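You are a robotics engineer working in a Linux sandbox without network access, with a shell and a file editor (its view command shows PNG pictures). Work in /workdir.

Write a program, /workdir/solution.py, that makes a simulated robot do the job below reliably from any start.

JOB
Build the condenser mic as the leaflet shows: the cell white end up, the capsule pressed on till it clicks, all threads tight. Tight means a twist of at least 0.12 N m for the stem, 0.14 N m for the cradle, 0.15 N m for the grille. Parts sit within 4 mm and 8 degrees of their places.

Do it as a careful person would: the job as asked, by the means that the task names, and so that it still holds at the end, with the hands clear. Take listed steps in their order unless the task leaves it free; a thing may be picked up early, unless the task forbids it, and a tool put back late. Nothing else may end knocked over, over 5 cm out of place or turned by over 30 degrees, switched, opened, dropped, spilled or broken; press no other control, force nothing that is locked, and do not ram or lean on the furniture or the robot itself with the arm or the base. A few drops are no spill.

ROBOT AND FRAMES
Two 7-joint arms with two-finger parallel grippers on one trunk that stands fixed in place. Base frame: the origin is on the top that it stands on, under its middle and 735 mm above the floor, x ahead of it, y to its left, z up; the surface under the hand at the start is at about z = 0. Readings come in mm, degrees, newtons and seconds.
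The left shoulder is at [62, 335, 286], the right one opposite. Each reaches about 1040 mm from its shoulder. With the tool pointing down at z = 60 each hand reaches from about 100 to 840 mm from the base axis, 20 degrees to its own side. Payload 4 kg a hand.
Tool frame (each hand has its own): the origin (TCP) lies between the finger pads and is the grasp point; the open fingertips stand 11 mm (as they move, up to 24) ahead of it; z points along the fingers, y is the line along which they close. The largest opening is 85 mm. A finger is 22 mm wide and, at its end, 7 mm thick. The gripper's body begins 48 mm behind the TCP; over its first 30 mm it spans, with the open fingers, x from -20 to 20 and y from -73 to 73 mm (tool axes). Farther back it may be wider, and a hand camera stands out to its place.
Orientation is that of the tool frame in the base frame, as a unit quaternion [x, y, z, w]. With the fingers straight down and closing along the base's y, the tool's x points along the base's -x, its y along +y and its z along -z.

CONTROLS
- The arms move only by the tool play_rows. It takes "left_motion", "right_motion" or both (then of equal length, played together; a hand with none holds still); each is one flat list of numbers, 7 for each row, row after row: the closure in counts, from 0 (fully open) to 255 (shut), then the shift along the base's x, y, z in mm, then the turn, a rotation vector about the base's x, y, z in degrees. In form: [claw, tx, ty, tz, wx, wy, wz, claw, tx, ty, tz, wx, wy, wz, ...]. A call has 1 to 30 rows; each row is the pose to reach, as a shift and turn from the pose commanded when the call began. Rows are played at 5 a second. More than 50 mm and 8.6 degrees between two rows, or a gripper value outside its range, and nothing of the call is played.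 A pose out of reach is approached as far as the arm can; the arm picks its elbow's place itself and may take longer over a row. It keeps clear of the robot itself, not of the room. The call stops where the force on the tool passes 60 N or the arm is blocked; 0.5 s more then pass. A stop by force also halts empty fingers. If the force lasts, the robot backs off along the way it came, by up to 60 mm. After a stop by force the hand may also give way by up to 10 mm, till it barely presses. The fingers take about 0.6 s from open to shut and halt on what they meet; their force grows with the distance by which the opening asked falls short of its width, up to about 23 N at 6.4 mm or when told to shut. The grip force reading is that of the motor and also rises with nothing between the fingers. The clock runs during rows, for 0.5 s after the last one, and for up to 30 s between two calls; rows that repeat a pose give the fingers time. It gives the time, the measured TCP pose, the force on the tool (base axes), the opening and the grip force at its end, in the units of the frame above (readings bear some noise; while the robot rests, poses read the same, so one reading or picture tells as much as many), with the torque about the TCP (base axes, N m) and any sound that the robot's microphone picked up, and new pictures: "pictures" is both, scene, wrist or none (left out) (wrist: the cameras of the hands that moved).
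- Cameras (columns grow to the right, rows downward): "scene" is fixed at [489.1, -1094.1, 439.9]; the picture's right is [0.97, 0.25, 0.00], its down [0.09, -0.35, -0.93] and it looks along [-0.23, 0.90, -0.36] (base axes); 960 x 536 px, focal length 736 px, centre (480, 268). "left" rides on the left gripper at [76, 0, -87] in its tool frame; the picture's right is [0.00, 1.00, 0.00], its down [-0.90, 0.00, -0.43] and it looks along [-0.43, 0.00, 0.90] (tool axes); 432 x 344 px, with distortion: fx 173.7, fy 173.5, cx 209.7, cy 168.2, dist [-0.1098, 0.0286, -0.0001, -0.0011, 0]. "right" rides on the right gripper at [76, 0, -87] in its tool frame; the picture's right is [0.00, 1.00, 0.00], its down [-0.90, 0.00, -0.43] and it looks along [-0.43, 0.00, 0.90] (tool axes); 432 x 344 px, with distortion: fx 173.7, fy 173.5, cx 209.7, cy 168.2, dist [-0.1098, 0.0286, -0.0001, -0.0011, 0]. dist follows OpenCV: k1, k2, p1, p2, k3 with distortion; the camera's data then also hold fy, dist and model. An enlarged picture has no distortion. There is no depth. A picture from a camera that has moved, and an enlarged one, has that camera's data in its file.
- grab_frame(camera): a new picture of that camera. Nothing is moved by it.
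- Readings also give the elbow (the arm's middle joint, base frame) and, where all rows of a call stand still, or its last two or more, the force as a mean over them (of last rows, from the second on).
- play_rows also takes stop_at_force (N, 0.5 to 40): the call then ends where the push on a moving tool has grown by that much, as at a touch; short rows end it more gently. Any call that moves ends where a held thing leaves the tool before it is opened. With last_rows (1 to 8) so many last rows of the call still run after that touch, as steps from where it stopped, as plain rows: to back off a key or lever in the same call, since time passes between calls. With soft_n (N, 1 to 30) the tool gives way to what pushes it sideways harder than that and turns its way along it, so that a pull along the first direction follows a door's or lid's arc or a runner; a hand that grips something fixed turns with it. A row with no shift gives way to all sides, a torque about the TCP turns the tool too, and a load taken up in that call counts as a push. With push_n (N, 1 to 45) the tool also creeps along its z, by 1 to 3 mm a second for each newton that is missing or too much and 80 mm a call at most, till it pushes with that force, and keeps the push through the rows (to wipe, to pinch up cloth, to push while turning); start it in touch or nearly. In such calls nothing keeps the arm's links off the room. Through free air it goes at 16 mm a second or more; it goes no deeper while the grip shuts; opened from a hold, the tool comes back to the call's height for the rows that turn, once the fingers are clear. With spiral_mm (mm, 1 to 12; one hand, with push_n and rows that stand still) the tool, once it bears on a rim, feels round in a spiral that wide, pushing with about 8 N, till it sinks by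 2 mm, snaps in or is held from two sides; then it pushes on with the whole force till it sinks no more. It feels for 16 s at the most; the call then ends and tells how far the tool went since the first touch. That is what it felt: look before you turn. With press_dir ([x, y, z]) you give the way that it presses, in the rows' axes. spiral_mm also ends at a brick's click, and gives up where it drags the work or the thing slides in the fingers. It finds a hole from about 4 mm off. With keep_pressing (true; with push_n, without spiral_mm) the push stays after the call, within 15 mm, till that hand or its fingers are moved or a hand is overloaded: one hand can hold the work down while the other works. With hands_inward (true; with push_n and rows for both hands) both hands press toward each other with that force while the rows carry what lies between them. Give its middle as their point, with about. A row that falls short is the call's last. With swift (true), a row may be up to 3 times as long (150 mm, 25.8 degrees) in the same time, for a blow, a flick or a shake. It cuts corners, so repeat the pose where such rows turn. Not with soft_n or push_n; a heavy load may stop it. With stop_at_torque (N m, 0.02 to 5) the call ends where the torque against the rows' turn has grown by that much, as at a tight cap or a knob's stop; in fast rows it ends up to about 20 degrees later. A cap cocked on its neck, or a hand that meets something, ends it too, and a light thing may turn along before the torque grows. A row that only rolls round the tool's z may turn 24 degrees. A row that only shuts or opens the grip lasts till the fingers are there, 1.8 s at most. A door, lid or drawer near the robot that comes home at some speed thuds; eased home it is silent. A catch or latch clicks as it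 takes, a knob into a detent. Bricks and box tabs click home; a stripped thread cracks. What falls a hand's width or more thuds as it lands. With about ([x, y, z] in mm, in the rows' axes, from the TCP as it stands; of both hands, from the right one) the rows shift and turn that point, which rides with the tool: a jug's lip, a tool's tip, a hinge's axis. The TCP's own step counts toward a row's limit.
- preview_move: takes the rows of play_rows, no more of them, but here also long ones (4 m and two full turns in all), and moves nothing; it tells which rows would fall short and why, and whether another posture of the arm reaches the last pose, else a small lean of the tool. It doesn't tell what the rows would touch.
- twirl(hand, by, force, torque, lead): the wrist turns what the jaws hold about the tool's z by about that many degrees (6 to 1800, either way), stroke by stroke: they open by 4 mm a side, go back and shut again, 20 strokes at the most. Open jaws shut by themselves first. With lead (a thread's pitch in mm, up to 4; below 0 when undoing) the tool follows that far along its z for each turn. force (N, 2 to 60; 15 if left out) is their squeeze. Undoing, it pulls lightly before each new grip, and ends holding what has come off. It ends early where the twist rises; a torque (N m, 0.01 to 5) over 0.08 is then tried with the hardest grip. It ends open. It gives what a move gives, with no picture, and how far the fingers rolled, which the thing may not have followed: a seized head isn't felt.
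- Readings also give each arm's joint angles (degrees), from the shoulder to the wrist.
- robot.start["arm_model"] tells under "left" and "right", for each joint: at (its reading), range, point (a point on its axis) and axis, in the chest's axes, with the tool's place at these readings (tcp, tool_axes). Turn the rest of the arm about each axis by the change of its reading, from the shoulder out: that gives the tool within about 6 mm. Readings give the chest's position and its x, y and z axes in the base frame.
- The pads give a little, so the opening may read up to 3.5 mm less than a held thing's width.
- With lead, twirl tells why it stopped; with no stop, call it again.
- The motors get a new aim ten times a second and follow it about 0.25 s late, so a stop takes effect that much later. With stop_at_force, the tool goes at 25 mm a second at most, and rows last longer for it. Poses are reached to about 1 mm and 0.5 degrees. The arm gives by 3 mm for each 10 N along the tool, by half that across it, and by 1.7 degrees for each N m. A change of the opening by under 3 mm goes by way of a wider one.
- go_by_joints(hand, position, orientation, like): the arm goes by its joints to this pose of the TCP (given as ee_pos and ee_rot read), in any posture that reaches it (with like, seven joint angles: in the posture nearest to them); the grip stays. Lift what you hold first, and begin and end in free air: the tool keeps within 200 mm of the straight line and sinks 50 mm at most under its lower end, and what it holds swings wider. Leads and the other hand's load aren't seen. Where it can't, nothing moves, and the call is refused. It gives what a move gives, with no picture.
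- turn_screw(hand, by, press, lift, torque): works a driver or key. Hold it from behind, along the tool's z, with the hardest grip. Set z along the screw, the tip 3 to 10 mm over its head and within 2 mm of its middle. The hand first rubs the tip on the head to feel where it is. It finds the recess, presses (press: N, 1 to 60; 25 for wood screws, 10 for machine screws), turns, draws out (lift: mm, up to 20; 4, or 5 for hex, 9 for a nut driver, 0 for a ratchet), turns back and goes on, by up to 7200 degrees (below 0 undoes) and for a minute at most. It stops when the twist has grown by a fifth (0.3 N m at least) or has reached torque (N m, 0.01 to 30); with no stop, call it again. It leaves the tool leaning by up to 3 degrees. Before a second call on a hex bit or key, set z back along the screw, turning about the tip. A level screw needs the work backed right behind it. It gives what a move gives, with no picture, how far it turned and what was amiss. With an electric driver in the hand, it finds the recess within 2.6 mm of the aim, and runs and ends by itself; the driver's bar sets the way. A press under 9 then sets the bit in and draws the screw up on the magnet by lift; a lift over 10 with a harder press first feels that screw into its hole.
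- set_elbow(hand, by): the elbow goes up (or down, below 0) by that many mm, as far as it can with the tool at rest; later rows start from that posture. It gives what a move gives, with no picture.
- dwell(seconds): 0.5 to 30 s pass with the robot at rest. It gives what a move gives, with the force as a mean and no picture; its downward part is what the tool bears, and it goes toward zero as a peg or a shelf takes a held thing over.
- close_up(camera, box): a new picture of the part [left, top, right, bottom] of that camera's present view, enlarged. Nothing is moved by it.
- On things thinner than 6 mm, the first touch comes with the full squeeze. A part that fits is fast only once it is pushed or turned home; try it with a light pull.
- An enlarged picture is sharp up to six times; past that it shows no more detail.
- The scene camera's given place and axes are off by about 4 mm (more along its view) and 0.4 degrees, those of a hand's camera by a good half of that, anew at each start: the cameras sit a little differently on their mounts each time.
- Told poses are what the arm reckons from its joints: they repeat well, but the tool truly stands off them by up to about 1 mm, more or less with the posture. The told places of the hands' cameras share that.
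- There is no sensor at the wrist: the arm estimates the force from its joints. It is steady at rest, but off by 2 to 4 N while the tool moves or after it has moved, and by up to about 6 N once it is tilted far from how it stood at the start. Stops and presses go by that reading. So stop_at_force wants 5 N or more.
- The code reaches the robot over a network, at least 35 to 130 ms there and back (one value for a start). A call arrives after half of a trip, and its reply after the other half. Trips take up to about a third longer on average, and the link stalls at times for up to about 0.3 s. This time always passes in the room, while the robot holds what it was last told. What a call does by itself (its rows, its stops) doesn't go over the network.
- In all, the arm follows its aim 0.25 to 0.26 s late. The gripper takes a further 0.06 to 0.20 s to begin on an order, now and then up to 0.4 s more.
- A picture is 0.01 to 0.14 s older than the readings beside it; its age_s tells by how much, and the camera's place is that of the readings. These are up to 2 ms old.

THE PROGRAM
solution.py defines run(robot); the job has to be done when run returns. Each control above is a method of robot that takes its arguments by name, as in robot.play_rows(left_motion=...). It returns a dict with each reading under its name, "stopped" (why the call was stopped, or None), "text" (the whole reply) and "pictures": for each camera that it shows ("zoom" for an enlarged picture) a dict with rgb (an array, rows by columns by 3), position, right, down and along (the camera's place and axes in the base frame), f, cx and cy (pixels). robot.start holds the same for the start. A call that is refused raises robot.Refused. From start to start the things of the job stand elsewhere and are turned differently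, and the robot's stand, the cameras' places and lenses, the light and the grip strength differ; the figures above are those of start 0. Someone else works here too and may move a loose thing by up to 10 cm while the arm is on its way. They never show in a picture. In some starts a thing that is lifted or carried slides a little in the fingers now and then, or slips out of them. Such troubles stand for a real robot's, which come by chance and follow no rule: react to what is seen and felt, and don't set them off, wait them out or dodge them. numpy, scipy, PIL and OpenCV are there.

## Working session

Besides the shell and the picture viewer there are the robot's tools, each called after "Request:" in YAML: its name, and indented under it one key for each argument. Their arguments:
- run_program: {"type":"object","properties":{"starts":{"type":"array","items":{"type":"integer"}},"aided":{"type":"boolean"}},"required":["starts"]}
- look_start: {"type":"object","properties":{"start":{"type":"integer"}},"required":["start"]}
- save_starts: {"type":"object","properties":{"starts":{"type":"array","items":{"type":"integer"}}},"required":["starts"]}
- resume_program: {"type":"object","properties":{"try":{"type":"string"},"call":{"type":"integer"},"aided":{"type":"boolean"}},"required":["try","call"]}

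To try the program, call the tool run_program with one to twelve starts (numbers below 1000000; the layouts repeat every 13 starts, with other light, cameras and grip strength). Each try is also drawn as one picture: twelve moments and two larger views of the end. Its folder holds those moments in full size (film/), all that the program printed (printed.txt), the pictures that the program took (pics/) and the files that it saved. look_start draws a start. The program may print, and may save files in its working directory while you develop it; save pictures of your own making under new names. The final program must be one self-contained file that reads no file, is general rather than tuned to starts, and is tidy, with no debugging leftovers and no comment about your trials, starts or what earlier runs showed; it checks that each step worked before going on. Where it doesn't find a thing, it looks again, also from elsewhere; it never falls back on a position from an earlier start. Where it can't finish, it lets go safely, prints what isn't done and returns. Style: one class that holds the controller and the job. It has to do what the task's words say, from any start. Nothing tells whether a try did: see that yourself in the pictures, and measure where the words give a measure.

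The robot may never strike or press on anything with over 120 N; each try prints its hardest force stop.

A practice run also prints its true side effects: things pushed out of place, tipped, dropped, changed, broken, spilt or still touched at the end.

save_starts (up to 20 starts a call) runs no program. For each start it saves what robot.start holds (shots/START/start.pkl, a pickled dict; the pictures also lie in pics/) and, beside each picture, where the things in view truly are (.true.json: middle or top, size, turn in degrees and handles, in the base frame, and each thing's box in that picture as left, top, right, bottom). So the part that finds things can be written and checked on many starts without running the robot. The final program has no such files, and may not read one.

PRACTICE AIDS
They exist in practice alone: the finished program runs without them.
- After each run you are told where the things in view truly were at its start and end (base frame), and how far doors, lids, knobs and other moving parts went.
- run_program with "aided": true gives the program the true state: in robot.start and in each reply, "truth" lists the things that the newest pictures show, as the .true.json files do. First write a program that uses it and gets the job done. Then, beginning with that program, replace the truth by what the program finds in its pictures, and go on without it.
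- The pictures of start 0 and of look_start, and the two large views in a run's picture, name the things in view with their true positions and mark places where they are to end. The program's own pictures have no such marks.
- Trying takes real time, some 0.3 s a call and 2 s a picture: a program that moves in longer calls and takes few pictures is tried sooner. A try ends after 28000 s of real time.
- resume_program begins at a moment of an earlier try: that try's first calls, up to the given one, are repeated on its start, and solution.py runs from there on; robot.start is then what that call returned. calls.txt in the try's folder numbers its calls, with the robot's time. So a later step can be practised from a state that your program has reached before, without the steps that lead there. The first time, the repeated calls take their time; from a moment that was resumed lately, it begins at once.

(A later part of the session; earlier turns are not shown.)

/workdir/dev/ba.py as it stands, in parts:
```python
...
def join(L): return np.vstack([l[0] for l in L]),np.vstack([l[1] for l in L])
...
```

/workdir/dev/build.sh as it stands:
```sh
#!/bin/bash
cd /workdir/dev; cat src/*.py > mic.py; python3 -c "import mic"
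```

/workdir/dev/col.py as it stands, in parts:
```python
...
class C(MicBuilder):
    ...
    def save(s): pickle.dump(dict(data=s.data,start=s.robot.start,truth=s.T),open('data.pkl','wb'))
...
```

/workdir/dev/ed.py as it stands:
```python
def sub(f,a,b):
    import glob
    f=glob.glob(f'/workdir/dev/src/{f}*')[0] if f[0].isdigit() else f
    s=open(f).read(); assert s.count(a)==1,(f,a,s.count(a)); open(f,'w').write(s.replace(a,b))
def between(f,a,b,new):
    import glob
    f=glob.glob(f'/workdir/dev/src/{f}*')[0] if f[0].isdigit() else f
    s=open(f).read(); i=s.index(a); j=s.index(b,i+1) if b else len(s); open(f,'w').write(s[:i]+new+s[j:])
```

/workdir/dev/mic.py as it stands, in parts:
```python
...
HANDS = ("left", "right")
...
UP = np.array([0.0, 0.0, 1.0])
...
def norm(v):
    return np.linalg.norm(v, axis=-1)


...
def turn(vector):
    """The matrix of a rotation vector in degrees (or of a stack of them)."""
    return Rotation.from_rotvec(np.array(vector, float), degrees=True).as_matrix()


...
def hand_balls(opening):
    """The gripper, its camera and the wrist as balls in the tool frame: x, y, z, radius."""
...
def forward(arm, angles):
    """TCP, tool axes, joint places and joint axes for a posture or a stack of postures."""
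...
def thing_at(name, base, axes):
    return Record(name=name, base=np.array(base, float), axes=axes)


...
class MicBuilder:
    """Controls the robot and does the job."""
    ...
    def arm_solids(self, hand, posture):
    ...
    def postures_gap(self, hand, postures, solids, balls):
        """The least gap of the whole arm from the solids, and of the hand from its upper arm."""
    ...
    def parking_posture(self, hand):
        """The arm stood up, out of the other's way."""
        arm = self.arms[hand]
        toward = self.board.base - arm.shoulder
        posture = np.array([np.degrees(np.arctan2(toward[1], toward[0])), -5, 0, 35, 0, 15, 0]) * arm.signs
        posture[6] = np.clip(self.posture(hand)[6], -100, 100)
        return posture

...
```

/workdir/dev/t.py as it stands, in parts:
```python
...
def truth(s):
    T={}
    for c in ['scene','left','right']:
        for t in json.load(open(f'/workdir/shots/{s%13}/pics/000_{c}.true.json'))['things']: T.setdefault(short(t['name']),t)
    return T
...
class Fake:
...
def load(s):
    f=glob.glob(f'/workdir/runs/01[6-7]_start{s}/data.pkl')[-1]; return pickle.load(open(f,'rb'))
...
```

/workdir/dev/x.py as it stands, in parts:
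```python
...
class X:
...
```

View /tmp/b.png

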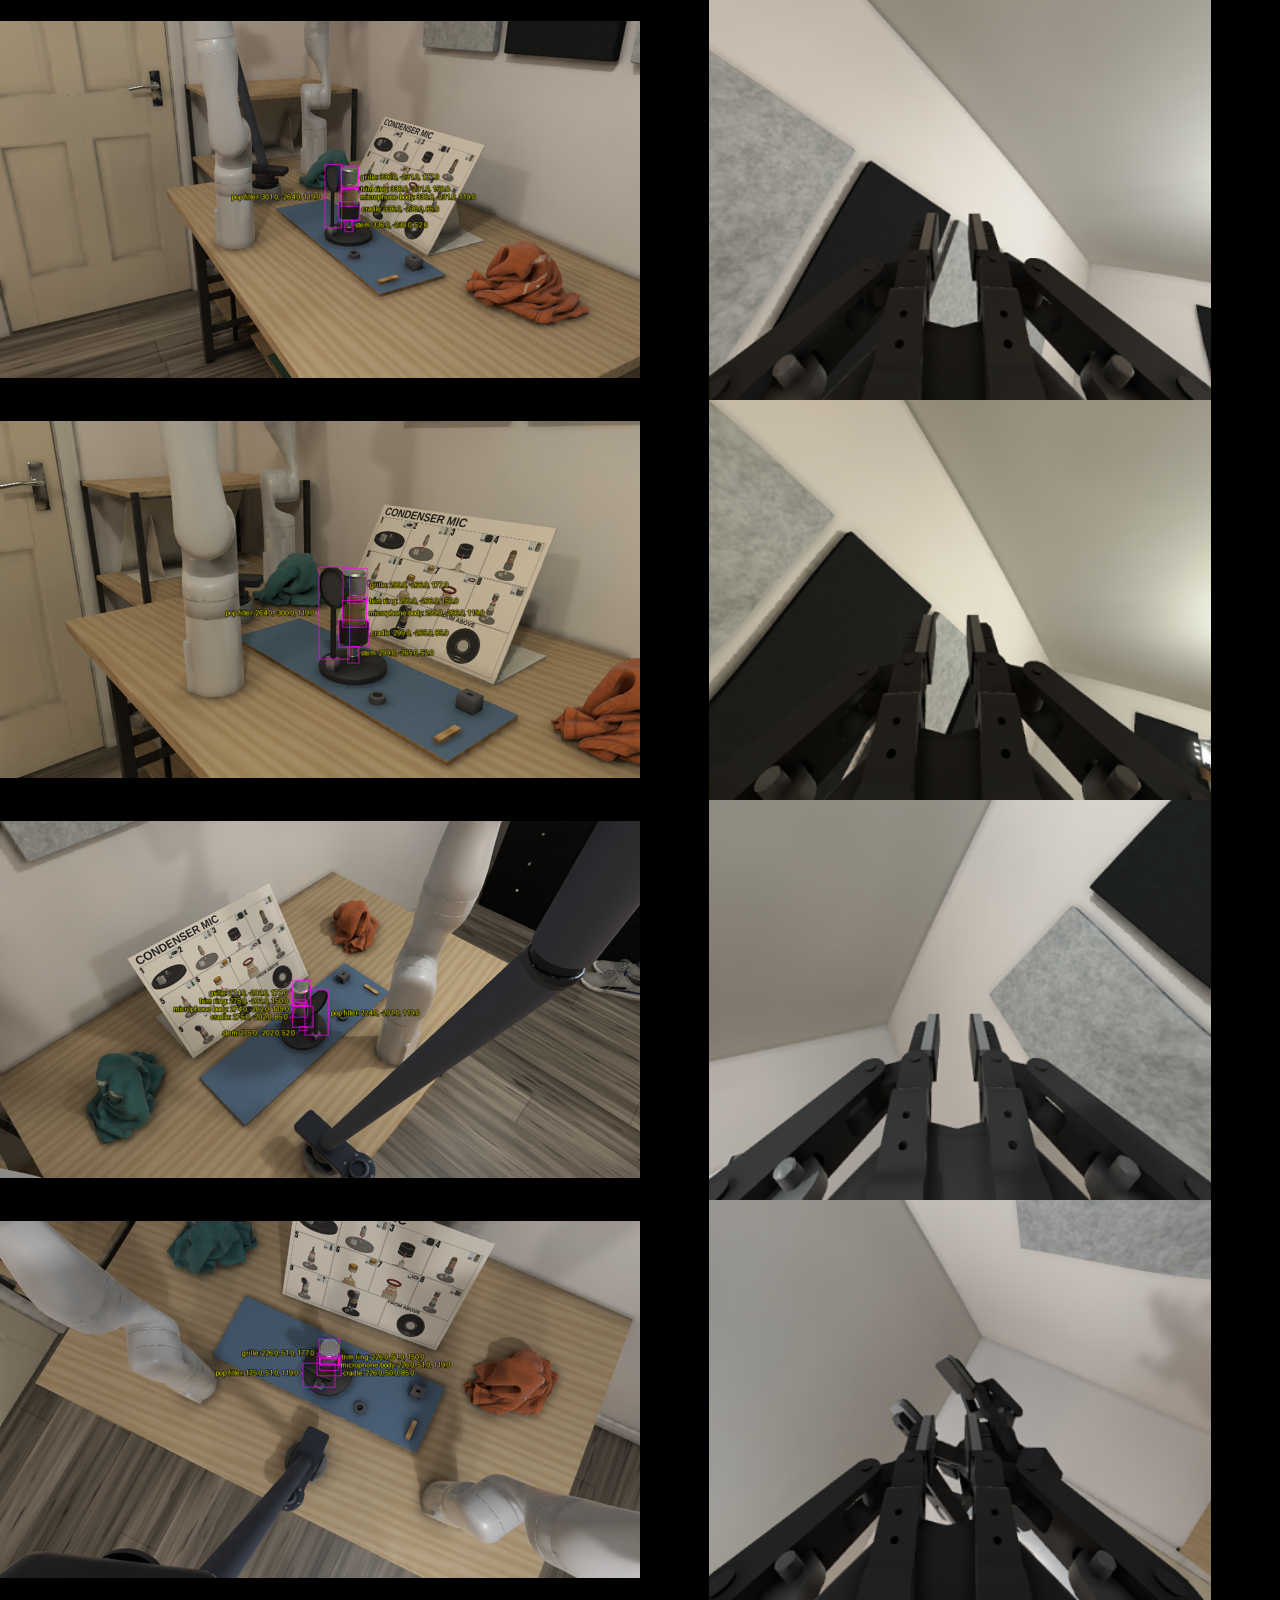

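```bash
cd /workdir; grep -v -E "play_rows$|close_up$|go_by_joints$" runs/027_start59/calls.txt | head; awk '{print $1,$2,$4}' runs/027_start59/calls.txt | awk '$3=="go_by_joints"{printf "%s@%s ",$1,$2}'; echo; cat runs/027_start59/printed.txt; grep -rh "refused" runs/02[0-6]_start*/log.txt | cut -c1-220 | sed 's/^\[[^]]*\]//' | sort | uniq -c | sort -rn | head; sed -n 1157,1185p dev/mic.py
```

```text
7 2.2 s grab_frame
10@6.3 11@8.8 13@15.8 14@17.5 23@22.0 31@26.3 38@58.8 39@62.1 40@64.5 42@68.7 43@71.0 44@73.4 45@76.0 59@90.6 120@176.9 136@202.3 206@302.0 207@302.9 223@319.7 240@340.9 241@342.2 257@357.8 258@359.1 278@393.7 279@395.7 292@408.0 293@409.8 309@427.0 310@430.1 311@431.9 313@438.2 314@440.4 315@442.7 316@444.3 332@460.0 333@461.7 350@480.7 351@483.0 364@504.8 375@520.3 376@521.2 392@544.2 393@546.9 407@563.6 408@567.2 418@583.9 419@589.9 481@678.7 482@681.2 483@683.5 484@685.2 486@692.6 502@709.3 503@710.7 521@733.5 523@736.2 524@738.7 525@739.9 526@740.9 527@742.3 528@743.4 529@744.4 530@746.2 531@747.6 
Setback: every way for the right arm was refused.
The microphone is built.
     21    refused go_by_joints was refused: it found no way there; nothing moved
      4  SETBACK go_by_joints was refused: it found no way there; nothing moved
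      3  SETBACK mount go_by_joints was refused: it found no way there; nothing moved
      1  refused right [-25. -11.  -0.  89.  71.   7. -16.] [-40.  25.  -0. 102.  93. -35. -10.] [-27. -11.  -2.  89.  70.   7. -16.]
      1  refused left [49. 21. -0. 48.  7. 30. 87.] [52. 56.  0. 62.  3. 40. 83.] [49. 21.  0. 48.  6. 30. 88.]
      1  refused left [ 69.  73.  -1.  25.  29.  69. 111.] [63. 44. -0. 58.  2. 63. 41.] [ 69.  73.  -1.  25.  29.  69. 111.]
      1  refused left [ 69.  73.  -1.  25.  29.  69. 111.] [ 58.  15.   0.  91. -25.  58. -30.] [ 69.  73.  -1.  25.  29.  69. 111.]
      1  refused left [  66.   51.    0.   40.   -4.   89. -111.] [ 76.  25.   0.  83.   7.  29. 113.] [  66.   51.    0.   40.   -4.   89. -111.]
      1  SETBACK withdraw go_by_joints was refused: it found no way there; nothing moved
    def postures_gap(self, hand, postures, solids, balls):
        """The least gap of the whole arm from the solids, and of the hand from its upper arm."""
        position, axes, points, _ = forward(self.arms[hand], postures)
        cloud = placed(balls[:, :3], position, axes)
        shoulder, upper = points[:, 1, None], (points[:, 3] - points[:, 1])[:, None]
        along = np.clip(np.sum((cloud - shoulder) * upper, -1) / np.sum(upper ** 2, -1), 0, 1)
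        own = (norm(cloud - shoulder - along[..., None] * upper) - balls[:, 3]).min(1) - 48
        return np.minimum.reduce([own, gap(solids, cloud, balls[:, 3]),
                                  gap(solids, link_balls(points), LINK_RADIUS)])

    def postures_for(self, hand, positions, axes):
        """For a stack of poses: the better of the wrist's two postures, and its room to the ends."""
        plain, plain_room = inverse(self.arms[hand], positions, axes)
        other, other_room = inverse(self.arms[hand], positions, axes, flipped=True)
        flip = (plain_room < 0) & (other_room > plain_room) | (
            (np.abs(plain[:, 4]) > 110) & (other_room > 0))
        return np.where(flip[:, None], other, plain), np.where(flip, other_room, plain_room)

    def tips_gap(self, positions, axes, width, solids=None):
        """How far the fingertips stay from solids, or else from the ground, in a stack of poses."""
        tips = hand_balls(width)[:6, :3]
        return gap(solids or self.floor(), placed(np.vstack([tips, tips * (1, -1, 1)]), positions, axes), 0)

    def hardship(self, hand, positions, axes, width, solids, lift=LIFT):
        """How awkward each grasp pose is to reach along the fingers and to leave upward.

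        It is infinite where the arm can't do that or something is in the way.
        """
        shut = self.tips_gap(positions, axes, width, solids + self.floor())
```

View /workdir/runs/027_start59/film.png

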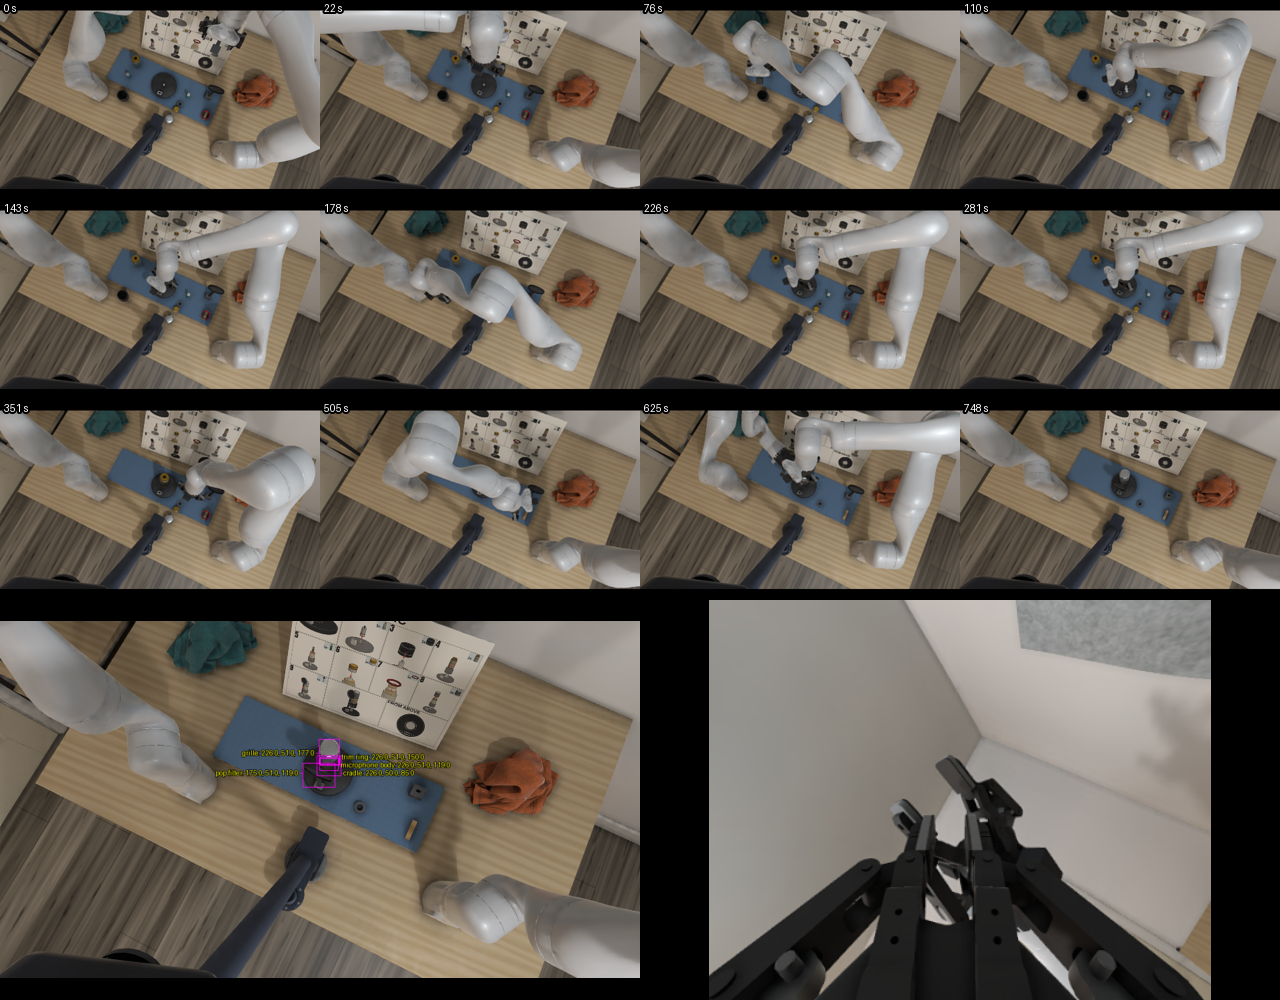

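```bash
cd /workdir/dev; python3 - <<'E'
from ed import *
sub('50','''        """The arm stood up, out of the other's way."""''','''        """The arm stood up, out of the other's way: it leans toward the board, but to its own side."""''')
sub('50','''        toward = self.board.base - arm.shoulder
''','''        toward = self.board.base - arm.shoulder * (1, 0.4, 0)
''')
E
./build.sh; export OMP_NUM_THREADS=1 OPENBLAS_NUM_THREADS=1; grep -n "^WALL" mic.py; cat > pk.py <<'E'
from t import *
import solution_027 as old
for n in range(13):
    T=truth(n); b=T['board']; o=[]
    for M in (old,mic):
        m=M.MicBuilder(Fake(n)); m.board=thing_at('board',np.array(b['centre'])*[1,1,0],turn(b['yaw']*UP)); m.board.foot=None
        P={h:m.parking_posture(h) for h in HANDS}; X={h:forward(m.arms[h],P[h])[0] for h in HANDS}
        g=m.postures_gap('left',P['left'][None],m.arm_solids('right',P['right']),hand_balls(85))[0]
        o.append(f"apart {norm(X['left']-X['right']):.0f} gap {g:.0f} across {[round(((X[h]-m.board.base)@m.board.axes)[1]) for h in HANDS]}")
    print(n,' -> '.join(o))
E
python3 pk.py; (for n in 7 0 4 8; do timeout 200 python3 fake.py $n | tail -2; done > o1.txt 2>&1 &); for n in 6 11 2 9; do timeout 200 python3 fake.py $n | tail -2; done; sleep 4; cat o1.txt
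```

```text
94:WALL = 430.0  # nothing reaches farther behind the board's middle line than this
0 apart 292 gap 208 across [90, 42] -> apart 515 gap 208 across [154, -119]
1 apart 292 gap 208 across [90, 42] -> apart 515 gap 208 across [154, -119]
2 apart 292 gap 208 across [90, 42] -> apart 515 gap 208 across [154, -119]
3 apart 292 gap 208 across [90, 42] -> apart 515 gap 208 across [154, -119]
4 apart 325 gap 208 across [117, 79] -> apart 546 gap 208 across [168, -121]
5 apart 292 gap 208 across [90, 42] -> apart 515 gap 208 across [154, -119]
6 apart 234 gap 134 across [-89, 75] -> apart 496 gap 208 across [-32, 109]
7 apart 66 gap -10 across [6, -31] -> apart 266 gap 208 across [138, 62]
8 apart 293 gap 208 across [90, 42] -> apart 515 gap 208 across [154, -119]
9 apart 292 gap 208 across [90, 42] -> apart 515 gap 208 across [154, -119]
10 apart 293 gap 208 across [90, 42] -> apart 515 gap 208 across [154, -119]
11 apart 325 gap 208 across [117, 78] -> apart 546 gap 208 across [168, -121]
12 apart 293 gap 208 across [91, 42] -> apart 515 gap 208 across [154, -119]
The microphone is built.
  done 8 moves 64 27s
The microphone is built.
  done 8 moves 75 35s
The microphone is built.
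  done 8 moves 54 16s
The microphone is built.
  done 8 moves 47 7s
The microphone is built.
  done 8 moves 51 9s
The microphone is built.
  done 8 moves 59 16s
The microphone is built.
  done 8 moves 84 55s
```

```bash
cd /workdir; cat dev/o1.txt | tail -4; cp dev/mic.py solution.py; cp dev/mic.py dev/solution_030.py; rm -rf dev/src_030; cp -r dev/src dev/src_030; awk 'length>120' solution.py | wc -l; python3 -m pyflakes solution.py 2>&1 | head; pgrep -f fake.py
```

```text
The microphone is built.
  done 8 moves 59 16s
The microphone is built.
  done 8 moves 84 55s
0
python3.13: No module named pyflakes
9694
9696
```

Request:
run_program:
  starts: [61,65,66,67,68,69,71,72,73,74,76]

```text
start 61: the program ran to its end; ended at 714 s after 525 calls; force stops 0; side effects: none; picture: runs/030_start61/film.png
truly, at the start (base frame, mm): microphone body middle [315.0, -105.0, 50.0], turned 55.0 degrees; microphone cell middle [465.0, -572.0, 25.0], turned 124.0 degrees; trim ring middle [477.0, -435.0, 19.0], turned -135.0 degrees; pop filter middle [523.0, -353.0, 104.0], turned -45.0 degrees; stem middle [441.0, -314.0, 34.0], turned 24.0 degrees; cradle middle [143.0, -61.0, 27.0], turned 29.0 degrees; capsule middle [240.0, -128.0, 19.0], turned 162.0 degrees; grille middle [236.0, -317.0, 25.0], turned -139.0 degrees; microphone leaflet middle [520.0, -97.0, 133.0], turned -46.0 degrees; orange band t-shirt middle [754.0, -407.0, 36.0], its own corners (two of the hem, then the upper outer ends) [[811.0, -352.0, 2.0], [767.0, -410.0, 2.0], [656.0, -376.0, 1.0], [852.0, -428.0, 1.0]], the middle of its top edge [687.0, -457.0, 5.0], 19% lying open; microphone foot middle [336.0, -230.0, 29.0], turned -45.0 degrees; microphone board middle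 [336.0, -230.0, 18.0], turned -45.0 degrees
truly, at the end (base frame, mm): microphone body middle [332.0, -229.0, 119.0], turned 21.0 degrees; microphone cell middle [332.0, -229.0, 143.0], turned -168.0 degrees; trim ring middle [333.0, -230.0, 150.0], turned -92.0 degrees; pop filter middle [298.0, -263.0, 119.0], turned -46.0 degrees; stem middle [333.0, -229.0, 52.0], turned 38.0 degrees; cradle middle [333.0, -229.0, 85.0], turned 163.0 degrees; capsule middle [332.0, -229.0, 169.0], turned 157.0 degrees; grille middle [332.0, -229.0, 177.0], turned 3.0 degrees
The microphone is built.

start 65: the program ran to its end; ended at 1080 s after 810 calls; force stops 0; side effects: none; picture: runs/030_start65/film.png
truly, at the start (base frame, mm): microphone body middle [171.0, -301.0, 41.0], turned -145.0 degrees; microphone cell middle [140.0, -200.0, 25.0], turned -123.0 degrees; trim ring middle [477.0, -435.0, 19.0], turned -135.0 degrees; pop filter middle [523.0, -353.0, 104.0], turned -45.0 degrees; stem middle [165.0, -37.0, 34.0], turned 38.0 degrees; cradle middle [223.0, -66.0, 27.0], turned -161.0 degrees; capsule middle [607.0, -434.0, 10.0], turned 37.0 degrees; grille middle [610.0, -322.0, 22.0], turned -50.0 degrees; microphone leaflet middle [467.0, -55.0, 133.0], turned -45.0 degrees; microphone foot middle [336.0, -230.0, 29.0], turned -45.0 degrees; microphone board middle [336.0, -230.0, 18.0], turned -45.0 degrees; teal band t-shirt middle [165.0, 196.0, 36.0], its own corners (two of the hem, then the upper outer ends) [[108.0, 140.0, 2.0], [152.0, 198.0, 2.0], [263.0, 164.0, 1.0], [67.0, 216.0, 1.0]], the middle of its top edge [232.0, 245.0, 5.0], 19% lying open; orange band t-shirt middle [754.0, -407.0, 36.0], its own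 corners (two of the hem, then the upper outer ends) [[811.0, -352.0, 2.0], [767.0, -410.0, 2.0], [656.0, -376.0, 1.0], [852.0, -428.0, 1.0]], the middle of its top edge [687.0, -457.0, 5.0], 19% lying open
truly, at the end (base frame, mm): microphone body middle [331.0, -230.0, 119.0], turned -88.0 degrees; trim ring middle [331.0, -231.0, 150.0], turned -93.0 degrees; pop filter middle [295.0, -264.0, 119.0], turned -46.0 degrees; stem middle [331.0, -230.0, 52.0], turned 172.0 degrees; cradle middle [331.0, -230.0, 85.0], turned 101.0 degrees; capsule middle [331.0, -230.0, 169.0], turned 96.0 degrees; grille middle [331.0, -230.0, 177.0], turned 140.0 degrees
Setback: the grille was not where it had been.
The microphone is built.

start 66: the program ran to its end; ended at 729 s after 523 calls; force stops 0; side effects: none; picture: runs/030_start66/film.png
truly, at the start (base frame, mm): microphone body middle [242.0, -366.0, 41.0], turned 107.0 degrees; microphone cell middle [407.0, -322.0, 34.0], turned -31.0 degrees; trim ring middle [477.0, -435.0, 19.0], turned -135.0 degrees; pop filter middle [523.0, -354.0, 104.0], turned -45.0 degrees; stem middle [198.0, -198.0, 34.0], turned 145.0 degrees; cradle middle [146.0, -56.0, 27.0], turned -63.0 degrees; capsule middle [166.0, -253.0, 10.0], turned -159.0 degrees; grille middle [284.0, -432.0, 25.0], turned 61.0 degrees; microphone leaflet middle [513.0, -35.0, 133.0], turned -32.0 degrees; microphone foot middle [336.0, -230.0, 29.0], turned -45.0 degrees; microphone board middle [336.0, -230.0, 18.0], turned -45.0 degrees; orange band t-shirt middle [754.0, -408.0, 36.0], its own corners (two of the hem, then the upper outer ends) [[811.0, -352.0, 2.0], [767.0, -410.0, 2.0], [656.0, -376.0,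 1.0], [852.0, -428.0, 1.0]], the middle of its top edge [687.0, -457.0, 5.0], 19% lying open
truly, at the end (base frame, mm): microphone body middle [336.0, -229.0, 119.0], turned 108.0 degrees; microphone cell middle [336.0, -229.0, 143.0], turned -34.0 degrees; trim ring middle [336.0, -229.0, 150.0], turned -74.0 degrees; pop filter middle [301.0, -263.0, 119.0], turned -46.0 degrees; stem middle [336.0, -229.0, 52.0], turned -5.0 degrees; cradle middle [336.0, -229.0, 85.0], turned -3.0 degrees; grille middle [336.0, -229.0, 177.0], turned -155.0 degrees
The microphone is built.

start 67: the program ran to its end; ended at 820 s after 576 calls; force stops 0; side effects: none; picture: runs/030_start67/film.png
truly, at the start (base frame, mm): microphone body middle [173.0, -273.0, 41.0], turned -150.0 degrees; microphone cell middle [469.0, -358.0, 34.0], turned 150.0 degrees; trim ring middle [477.0, -435.0, 19.0], turned -135.0 degrees; pop filter middle [523.0, -353.0, 104.0], turned -45.0 degrees; stem middle [528.0, -297.0, 34.0], turned 63.0 degrees; cradle middle [149.0, -78.0, 27.0], turned -107.0 degrees; capsule middle [407.0, -319.0, 19.0], turned -43.0 degrees; grille middle [343.0, -406.0, 25.0], turned -135.0 degrees; microphone leaflet middle [510.0, -78.0, 133.0], turned -45.0 degrees; microphone foot middle [336.0, -230.0, 29.0], turned -45.0 degrees; microphone board middle [336.0, -230.0, 18.0], turned -45.0 degrees
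truly, at the end (base frame, mm): microphone body middle [335.0, -228.0, 119.0], turned -117.0 degrees; microphone cell middle [335.0, -229.0, 143.0], turned 52.0 degrees; trim ring middle [335.0, -228.0, 150.0], turned -60.0 degrees; pop filter middle [300.0, -262.0, 119.0], turned -47.0 degrees; stem middle [336.0, -229.0, 52.0], turned 135.0 degrees; cradle middle [336.0, -229.0, 85.0], turned 57.0 degrees; capsule middle [335.0, -228.0, 169.0], turned 5.0 degrees; grille middle [335.0, -228.0, 177.0], turned 118.0 degrees
The microphone is built.

start 68: the program ran to its end; ended at 813 s after 598 calls; force stops 0; side effects: none; picture: runs/030_start68/film.png
truly, at the start (base frame, mm): microphone body middle [216.0, -9.0, 50.0], turned -123.0 degrees; microphone cell middle [423.0, -288.0, 34.0], turned 15.0 degrees; trim ring middle [477.0, -435.0, 19.0], turned -135.0 degrees; pop filter middle [523.0, -353.0, 104.0], turned -45.0 degrees; stem middle [456.0, -177.0, 18.0], turned -137.0 degrees; cradle middle [139.0, -41.0, 27.0], turned -100.0 degrees; capsule middle [559.0, -479.0, 10.0], turned 44.0 degrees; grille middle [176.0, -226.0, 29.0], turned 178.0 degrees; microphone leaflet middle [521.0, -86.0, 133.0], turned -45.0 degrees; microphone foot middle [336.0, -230.0, 29.0], turned -45.0 degrees; microphone board middle [336.0, -230.0, 18.0], turned -45.0 degrees
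truly, at the end (base frame, mm): microphone body middle [335.0, -229.0, 119.0], turned -154.0 degrees; microphone cell middle [335.0, -230.0, 143.0], turned 15.0 degrees; trim ring middle [335.0, -229.0, 150.0], turned -75.0 degrees; pop filter middle [299.0, -264.0, 119.0], turned -46.0 degrees; stem middle [335.0, -229.0, 52.0], turned 80.0 degrees; cradle middle [335.0, -229.0, 85.0], turned 19.0 degrees; capsule middle [335.0, -229.0, 169.0], turned 89.0 degrees; grille middle [335.0, -229.0, 177.0], turned -157.0 degrees
Setback: the grille was not where it had been.
The microphone is built.

start 69: the program ran to its end; ended at 988 s after 646 calls; force stops 0; side effects: none; picture: runs/030_start69/film.png
truly, at the start (base frame, mm): microphone body middle [138.0, -47.0, 50.0], turned 2.0 degrees; microphone cell middle [161.0, -342.0, 25.0], turned 101.0 degrees; trim ring middle [442.0, -470.0, 19.0], turned -135.0 degrees; pop filter middle [488.0, -389.0, 104.0], turned -45.0 degrees; stem middle [149.0, -284.0, 25.0], turned 100.0 degrees; cradle middle [165.0, -168.0, 27.0], turned -129.0 degrees; capsule middle [569.0, -342.0, 10.0], turned 75.0 degrees; grille middle [185.0, -409.0, 25.0], turned -154.0 degrees; microphone leaflet middle [469.0, -78.0, 133.0], turned -45.0 degrees; orange band t-shirt middle [719.0, -443.0, 36.0], its own corners (two of the hem, then the upper outer ends) [[776.0, -387.0, 2.0], [732.0, -446.0, 2.0], [620.0, -411.0, 1.0], [817.0, -463.0, 1.0]], the middle of its top edge [652.0, -492.0, 5.0], 19% lying open; microphone foot middle [301.0, -265.0, 29.0], turned -45.0 degrees; microphone board middle [301.0, -265.0, 18.0], turned -45.0 degrees; teal band t-shirt middle [129.0, 160.0, 36.0],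 its own corners (two of the hem, then the upper outer ends) [[73.0, 105.0, 2.0], [117.0, 163.0, 2.0], [228.0, 128.0, 1.0], [32.0, 180.0, 1.0]], the middle of its top edge [197.0, 210.0, 5.0], 19% lying open
truly, at the end (base frame, mm): microphone body middle [300.0, -265.0, 119.0], turned 78.0 degrees; microphone cell middle [300.0, -264.0, 143.0], turned 130.0 degrees; trim ring middle [299.0, -264.0, 150.0], turned -104.0 degrees; pop filter middle [265.0, -299.0, 119.0], turned -45.0 degrees; stem middle [300.0, -265.0, 52.0], turned -161.0 degrees; cradle middle [300.0, -265.0, 85.0], turned 95.0 degrees; capsule middle [300.0, -265.0, 169.0], turned 18.0 degrees; grille middle [300.0, -265.0, 177.0], turned -157.0 degrees
The microphone is built.

start 71: the program ran to its end; ended at 875 s after 610 calls; force stops 0; side effects: none; picture: runs/030_start71/film.png
truly, at the start (base frame, mm): microphone body middle [89.0, -195.0, 41.0], turned 155.0 degrees; microphone cell middle [351.0, -443.0, 34.0], turned 95.0 degrees; trim ring middle [230.0, -445.0, 19.0], turned 180.0 degrees; pop filter middle [320.0, -420.0, 104.0], turned -90.0 degrees; cradle middle [219.0, -44.0, 27.0], turned -46.0 degrees; capsule middle [173.0, -344.0, 14.0], turned 36.0 degrees; grille middle [158.0, -276.0, 25.0], turned -122.0 degrees; orange band t-shirt middle [445.0, -622.0, 36.0], its own corners (two of the hem, then the upper outer ends) [[524.0, -623.0, 2.0], [452.0, -633.0, 2.0], [398.0, -530.0, 1.0], [500.0, -705.0, 1.0]], the middle of its top edge [363.0, -609.0, 5.0], 19% lying open; microphone leaflet middle [515.0, -157.0, 133.0], turned -92.0 degrees; teal band t-shirt middle [455.0, 222.0, 36.0], its own corners (two of the hem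, then the upper outer ends) [[376.0, 222.0, 2.0], [448.0, 233.0, 2.0], [502.0, 129.0, 1.0], [400.0, 305.0, 1.0]], the middle of its top edge [537.0, 209.0, 5.0], 19% lying open; microphone foot middle [275.0, -200.0, 29.0], turned -90.0 degrees; microphone board middle [275.0, -200.0, 18.0], turned -90.0 degrees
truly, at the end (base frame, mm): microphone body middle [275.0, -200.0, 119.0], turned 170.0 degrees; microphone cell middle [275.0, -200.0, 143.0], turned 168.0 degrees; trim ring middle [275.0, -200.0, 150.0], turned -151.0 degrees; pop filter middle [226.0, -199.0, 119.0], turned -91.0 degrees; stem middle [275.0, -199.0, 52.0], turned 6.0 degrees; cradle middle [275.0, -199.0, 85.0], turned 58.0 degrees; capsule middle [275.0, -200.0, 169.0], turned 24.0 degrees; grille middle [275.0, -200.0, 177.0], turned -93.0 degrees
Setback: the ring is not between the fingers.
Setback: the grille was not where it had been.
The microphone is built.

start 72: the program ran to its end; ended at 818 s after 615 calls; force stops 0; side effects: none; picture: runs/030_start72/film.png
truly, at the start (base frame, mm): microphone body middle [268.0, 221.0, 50.0], turned -105.0 degrees; microphone cell middle [227.0, -78.0, 34.0], turned 117.0 degrees; trim ring middle [180.0, -195.0, 19.0], turned 180.0 degrees; pop filter middle [270.0, -170.0, 104.0], turned -90.0 degrees; stem middle [191.0, 230.0, 34.0], turned 136.0 degrees; cradle middle [90.0, 208.0, 18.0], turned 49.0 degrees; capsule middle [143.0, -55.0, 19.0], turned -13.0 degrees; grille middle [83.0, -45.0, 25.0], turned -7.0 degrees; microphone leaflet middle [475.0, 45.0, 133.0], turned -85.0 degrees; teal band t-shirt middle [405.0, 472.0, 36.0], its own corners (two of the hem, then the upper outer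 ends) [[326.0, 472.0, 2.0], [398.0, 483.0, 2.0], [452.0, 379.0, 1.0], [350.0, 555.0, 1.0]], the middle of its top edge [487.0, 459.0, 5.0], 19% lying open; microphone foot middle [225.0, 50.0, 29.0], turned -90.0 degrees; microphone board middle [225.0, 50.0, 18.0], turned -90.0 degrees
truly, at the end (base frame, mm): microphone body middle [224.0, 49.0, 119.0], turned -90.0 degrees; pop filter middle [175.0, 51.0, 119.0], turned -92.0 degrees; cradle middle [224.0, 49.0, 85.0], turned -117.0 degrees; grille middle [224.0, 49.0, 177.0], turned -38.0 degrees
Setback: the stem is nowhere to be seen.
Setback: the stem is nowhere to be seen.
Setback: the stem is nowhere to be seen.
The microphone is built.

start 73: the program ran to its end; ended at 861 s after 564 calls; force stops 0; side effects: none; picture: runs/030_start73/film.png
truly, at the start (base frame, mm): microphone body middle [228.0, -20.0, 50.0], turned 106.0 degrees; microphone cell middle [203.0, -266.0, 7.0], turned 135.0 degrees; trim ring middle [477.0, -435.0, 19.0], turned -135.0 degrees; pop filter middle [523.0, -353.0, 104.0], turned -45.0 degrees; stem middle [194.0, -349.0, 25.0], turned 39.0 degrees; cradle middle [149.0, -251.0, 18.0], turned 130.0 degrees; capsule middle [511.0, -401.0, 19.0], turned 128.0 degrees; grille middle [293.0, -416.0, 25.0], turned -163.0 degrees; microphone leaflet middle [530.0, -113.0, 133.0], turned -41.0 degrees; microphone foot middle [336.0, -230.0, 29.0], turned -45.0 degrees; microphone board middle [336.0, -230.0, 18.0], turned -45.0 degrees
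truly, at the end (base frame, mm): microphone body middle [335.0, -231.0, 119.0], turned 152.0 degrees; trim ring middle [335.0, -231.0, 150.0], turned -106.0 degrees; pop filter middle [300.0, -264.0, 119.0], turned -45.0 degrees; stem middle [336.0, -230.0, 52.0], turned 143.0 degrees; cradle middle [336.0, -230.0, 85.0], turned 174.0 degrees; capsule middle [335.0, -231.0, 169.0], turned -21.0 degrees; grille middle [335.0, -231.0, 177.0], turned 88.0 degrees
The microphone is built.

start 74: the program ran to its end; ended at 715 s after 514 calls; force stops 0; side effects: none; picture: runs/030_start74/film.png
truly, at the start (base frame, mm): microphone body middle [315.0, -105.0, 50.0], turned 55.0 degrees; microphone cell middle [465.0, -572.0, 25.0], turned 124.0 degrees; trim ring middle [477.0, -435.0, 19.0], turned -135.0 degrees; pop filter middle [523.0, -353.0, 104.0], turned -45.0 degrees; stem middle [441.0, -314.0, 34.0], turned 24.0 degrees; cradle middle [143.0, -61.0, 27.0], turned 29.0 degrees; capsule middle [240.0, -128.0, 19.0], turned 162.0 degrees; grille middle [236.0, -317.0, 25.0], turned -139.0 degrees; microphone leaflet middle [520.0, -97.0, 133.0], turned -46.0 degrees; microphone foot middle [336.0, -230.0, 29.0], turned -45.0 degrees; microphone board middle [336.0, -230.0, 18.0], turned -45.0 degrees; orange band t-shirt middle [754.0, -407.0, 36.0], its own corners (two of the hem, then the upper outer ends) [[811.0, -352.0, 2.0], [767.0, -410.0, 2.0], [656.0, -376.0, 1.0], [852.0, -428.0, 1.0]], the middle of its top edge [687.0, -457.0, 5.0], 19% lying open
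truly, at the end (base frame, mm): microphone body middle [337.0, -228.0, 119.0], turned 35.0 degrees; microphone cell middle [336.0, -228.0, 143.0], turned 136.0 degrees; trim ring middle [336.0, -228.0, 150.0], turned -81.0 degrees; pop filter middle [298.0, -263.0, 119.0], turned -48.0 degrees; stem middle [336.0, -228.0, 52.0], turned 36.0 degrees; cradle middle [336.0, -228.0, 85.0], turned 170.0 degrees; grille middle [337.0, -228.0, 177.0], turned -54.0 degrees
Setback: the grille was not where it had been.
The microphone is built.

start 76: the program ran to its end; ended at 901 s after 635 calls; force stops 0; side effects: none; picture: runs/030_start76/film.png
truly, at the start (base frame, mm): microphone body middle [153.0, -152.0, 50.0], turned 78.0 degrees; microphone cell middle [358.0, -154.0, 7.0], turned -45.0 degrees; trim ring middle [442.0, -470.0, 19.0], turned -135.0 degrees; pop filter middle [488.0, -389.0, 104.0], turned -45.0 degrees; stem middle [306.0, -455.0, 25.0], turned -79.0 degrees; cradle middle [155.0, -402.0, 18.0], turned -22.0 degrees; capsule middle [525.0, -380.0, 19.0], turned -50.0 degrees; grille middle [253.0, -395.0, 25.0], turned -38.0 degrees; microphone leaflet middle [509.0, -121.0, 133.0], turned -46.0 degrees; microphone foot middle [301.0, -265.0, 29.0], turned -45.0 degrees; microphone board middle [301.0, -265.0, 18.0], turned -45.0 degrees
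truly, at the end (base frame, mm): microphone body middle [300.0, -265.0, 119.0], turned 139.0 degrees; microphone cell middle [300.0, -266.0, 143.0], turned 105.0 degrees; trim ring middle [299.0, -266.0, 150.0], turned -89.0 degrees; pop filter middle [265.0, -299.0, 119.0], turned -46.0 degrees; stem middle [300.0, -265.0, 52.0], turned 100.0 degrees; cradle middle [300.0, -265.0, 85.0], turned 136.0 degrees; capsule middle [300.0, -265.0, 169.0], turned 53.0 degrees; grille middle [300.0, -265.0, 177.0], turned 115.0 degrees
The microphone is built.
```

```bash
cd /workdir; for s in 65 72; do awk '{c=$4; if(c!=p){if(p!="")printf "%s x%d @%s | ",substr(p,1,2),n,t; n=0; t=$2}; n++; p=c}' runs/030_start$s/calls.txt | tr '|' '\n' | awk '$1=="pl" && substr($2,2)+0>14 || $1=="go"{printf "%s %s %s; ",$1,$2,$3}'; echo; echo; done; awk '{c=$4; if(c!=p){if(p!="")printf "%s x%d @%s | ",substr(p,1,2),n,t; n=0; t=$2}; n++; p=c}' runs/027_start52/calls.txt | tr '|' '\n' | awk '$1=="pl" && substr($2,2)+0>14 {printf "%s %s %s; ",$1,$2,$3}'; grep -n "^THREADS" -A6 solution.py; grep -n "^STEPS" -A12 solution.py
```

```text
go x2 @10.3; go x1 @24.4; go x1 @29.0; go x1 @34.5; go x1 @71.2; go x2 @96.1; pl x97 @104.4; go x1 @233.1; go x1 @256.1; pl x231 @262.2; go x2 @528.6; go x1 @533.7; go x1 @538.1; go x1 @544.2; go x1 @565.1; go x2 @579.6; go x3 @595.5; go x2 @606.0; go x2 @624.4; go x2 @645.1; go x2 @663.2; go x2 @686.0; go x3 @692.7; go x2 @712.2; go x2 @733.6; go x2 @751.4; go x2 @776.9; go x6 @794.8; go x4 @821.3; go x1 @840.1; go x2 @857.0; go x2 @907.6; go x2 @926.0; pl x60 @933.5; go x2 @1023.7; go x2 @1030.1; go x2 @1048.9; go x1 @1074.1; 

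go x2 @10.0; go x2 @20.3; go x1 @25.8; go x1 @30.2; go x1 @64.8; go x1 @68.8; go x1 @73.0; go x1 @88.5; go x1 @92.9; go x1 @97.2; go x1 @114.2; go x1 @118.7; go x1 @122.9; go x1 @136.9; go x1 @141.0; go x1 @145.2; go x2 @156.5; go x2 @163.1; go x1 @181.5; pl x50 @188.5; go x1 @273.0; go x1 @298.4; pl x69 @304.4; go x1 @407.2; go x1 @421.7; go x2 @441.3; go x2 @455.2; go x2 @476.6; go x2 @493.8; go x2 @509.3; go x4 @518.4; go x2 @540.3; go x2 @563.8; go x1 @588.9; go x2 @604.9; go x2 @625.7; go x2 @648.2; go x2 @667.7; pl x58 @675.1; go x4 @758.3; go x1 @774.5; go x2 @791.3; go x1 @813.2; 

pl x49 @96.8; pl x69 @201.3; pl x56 @646.5; 115:THREADS = {
116-    "stem": Record(pitch=1.5, creep=8.0, twist=0.13),
117-    "cradle": Record(pitch=1.25, creep=1.5, twist=0.3),
118-    "grille": Record(pitch=1.0, creep=1.5, twist=0.3),
119-}
120-# How a part is gripped: its width, the stretch of its flank that the pads may hold, and how high
121-# the fingertips stand on it when it is taken from above: at best, and where there is less room.
103:STEPS = {
104-    "stem": Record(on="foot", meets=29.4, inside=27.2, rests=24, ends=18),
105-    "cradle": Record(on="stem", meets=67, inside=65.4, rests=63, ends=58),
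106-    "body": Record(on="cradle", meets=94, inside=80, rests=69, ends=69),
107-    "cell": Record(on="body", meets=150, inside=135, rests=116, ends=109),
108-    "capsule": Record(on="body", meets=160, inside=156, rests=150, ends=150),
109-    "ring": Record(on="body", meets=150, inside=147.5, rests=143, ends=139),
110-    "grille": Record(on="body", meets=150, inside=148.4, rests=146, ends=143),
111-    "filter": Record(on="foot", meets=39.4, inside=19, rests=14.5, ends=14.5),
112-}
113-# A thread is tightened in steps of `creep` till it lastingly takes `twist`. The fingers slip on the
114-# thin stem soon above its twist, but the cradle's passes through it and tightens it further.
115-THREADS = {
```

View /workdir/runs/030_start65/film.png

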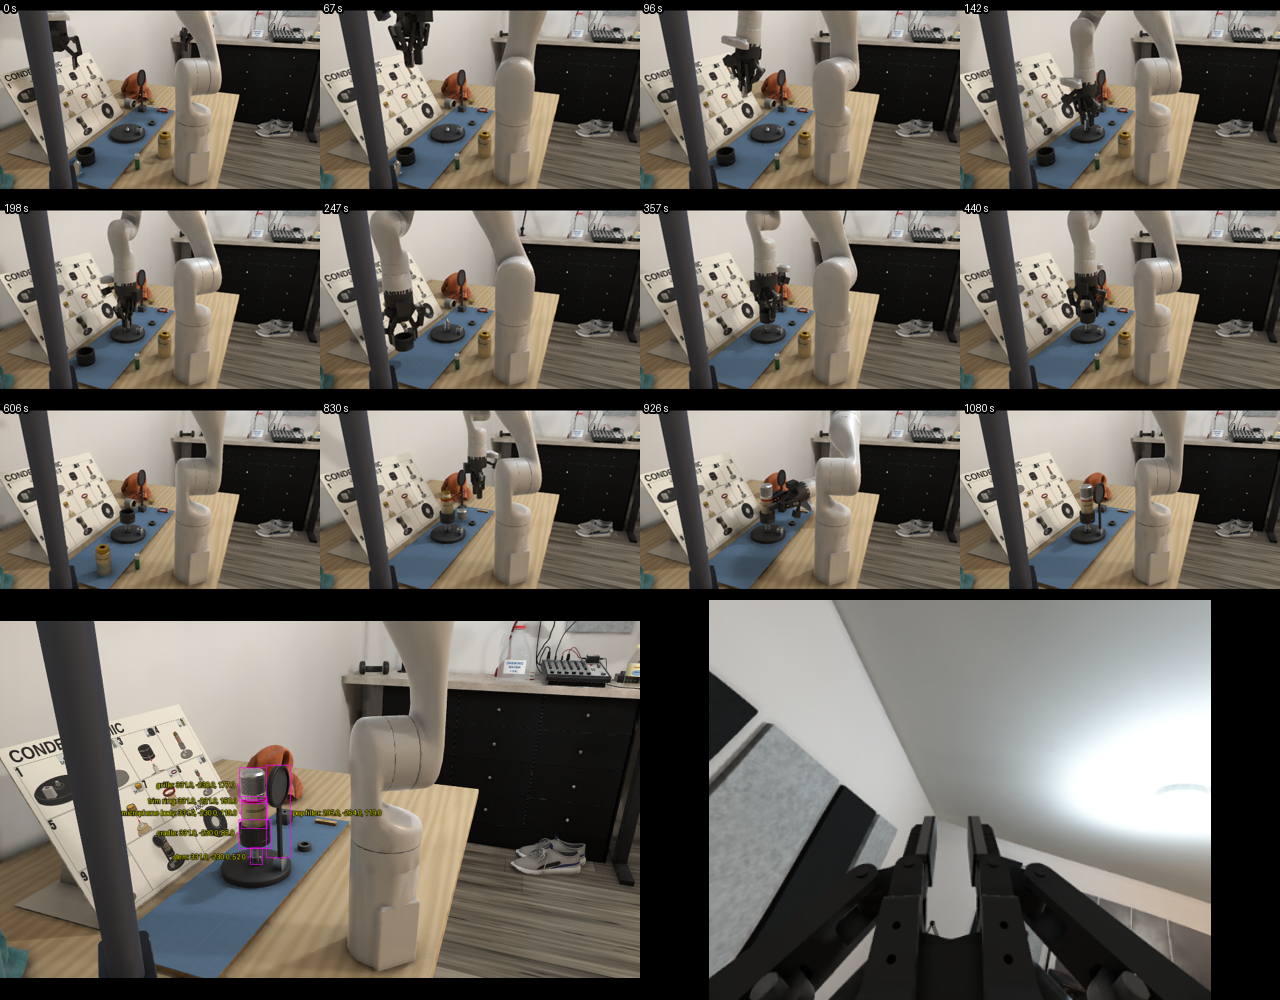

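View /workdir/runs/030_start72/film.png

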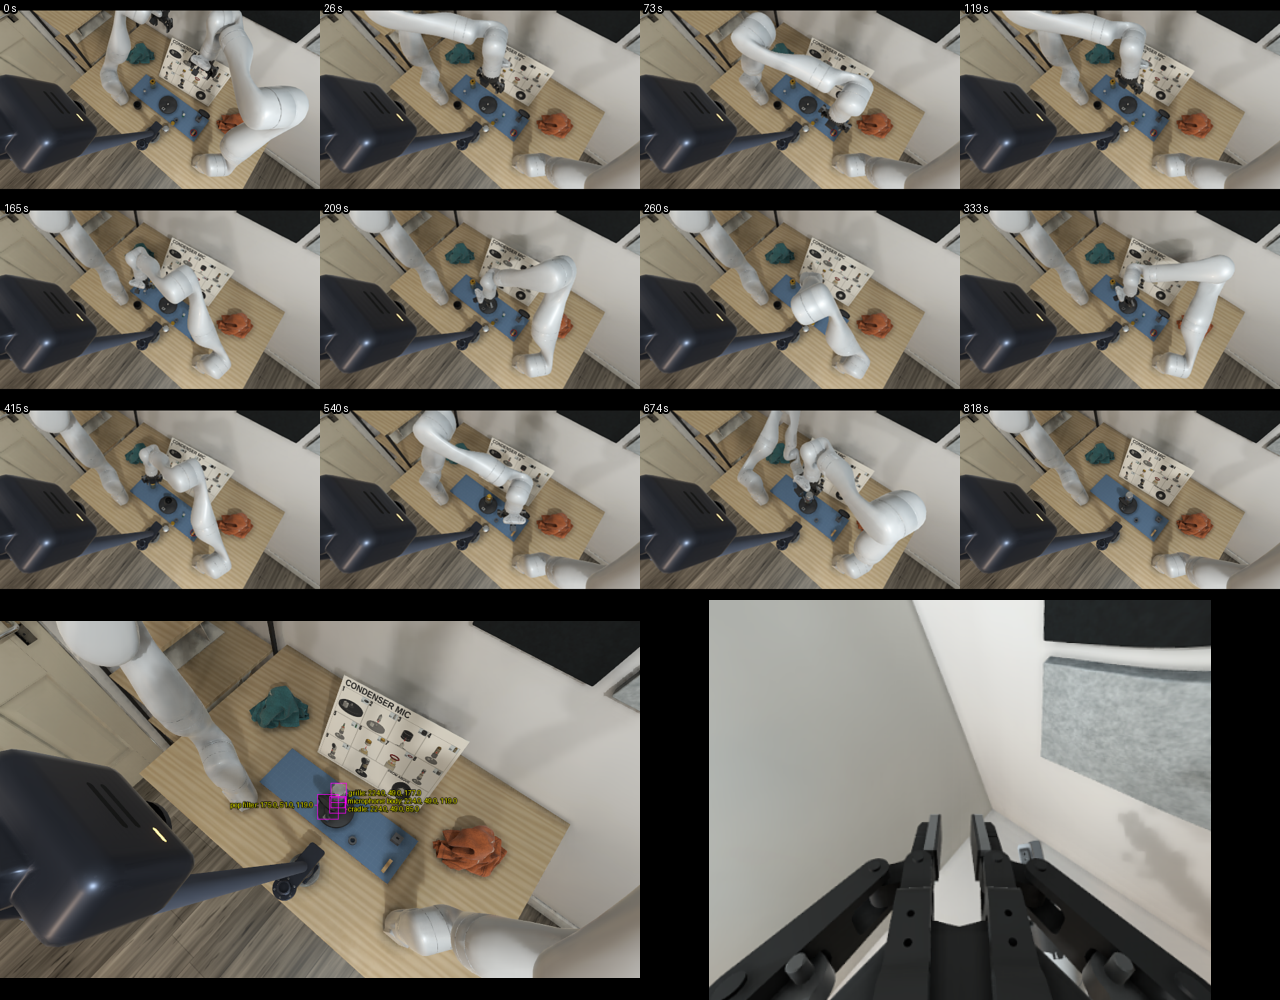

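```bash
cd /workdir/dev; cat > insp.py <<'E'
import json,glob,sys,numpy as np
from PIL import Image,ImageDraw
FOOT={4:(301,-265),11:(301,-265),6:(275,-200),7:(225,50)}
run=sys.argv[1]; starts=list(map(int,sys.argv[2:])); rows=[]
for s in starts:
    d=f'/workdir/runs/{run}_start{s}'; C=[l.split() for l in open(d+'/calls.txt')]; K=[c[3] for c in C]
    F=sorted(glob.glob(d+'/pics/*_zoom.png'),key=lambda f:int(f.split('/')[-1].split('_')[0])); I=[i for i,k in enumerate(K) if k=='close_up']; assert len(I)==len(F)
    foot=np.array(FOOT.get(s%13,(336,-230))); row=[]
    for i,f in zip(I,F):
        if i+1<len(K) and K[i+1]=='go_by_joints' and K[i-1]=='play_rows':
            j=json.load(open(f[:-3]+'json')); im=Image.open(f); w,h=im.size
            ray=np.array(j['along'])+np.array(j['right'])*(w/2-j['cx'])/j['f']+np.array(j['down'])*(h/2-j['cy'])/j['f']; e=np.array(j['position'])
            t=(foot-e[:2])@ray[:2]/(ray[:2]@ray[:2]); p=e+t*ray
            if np.linalg.norm(p[:2]-foot)<12 and p[2]>125: row.append(im.resize((250,199)))
    rows.append((s,row[-5:]))
W=Image.new('RGB',(1250,199*len(rows)))
for r,(s,row) in enumerate(rows):
    for c,im in enumerate(row): W.paste(im,(250*c,199*r))
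    ImageDraw.Draw(W).text((3,199*r+3),str(s),fill='yellow')
W.save(f'/tmp/i{starts[0]}.png')
E
python3 insp.py 030 61 65 66 67 68 69; python3 insp.py 030 71 72 73 74 76
```

```text
(no output)
```

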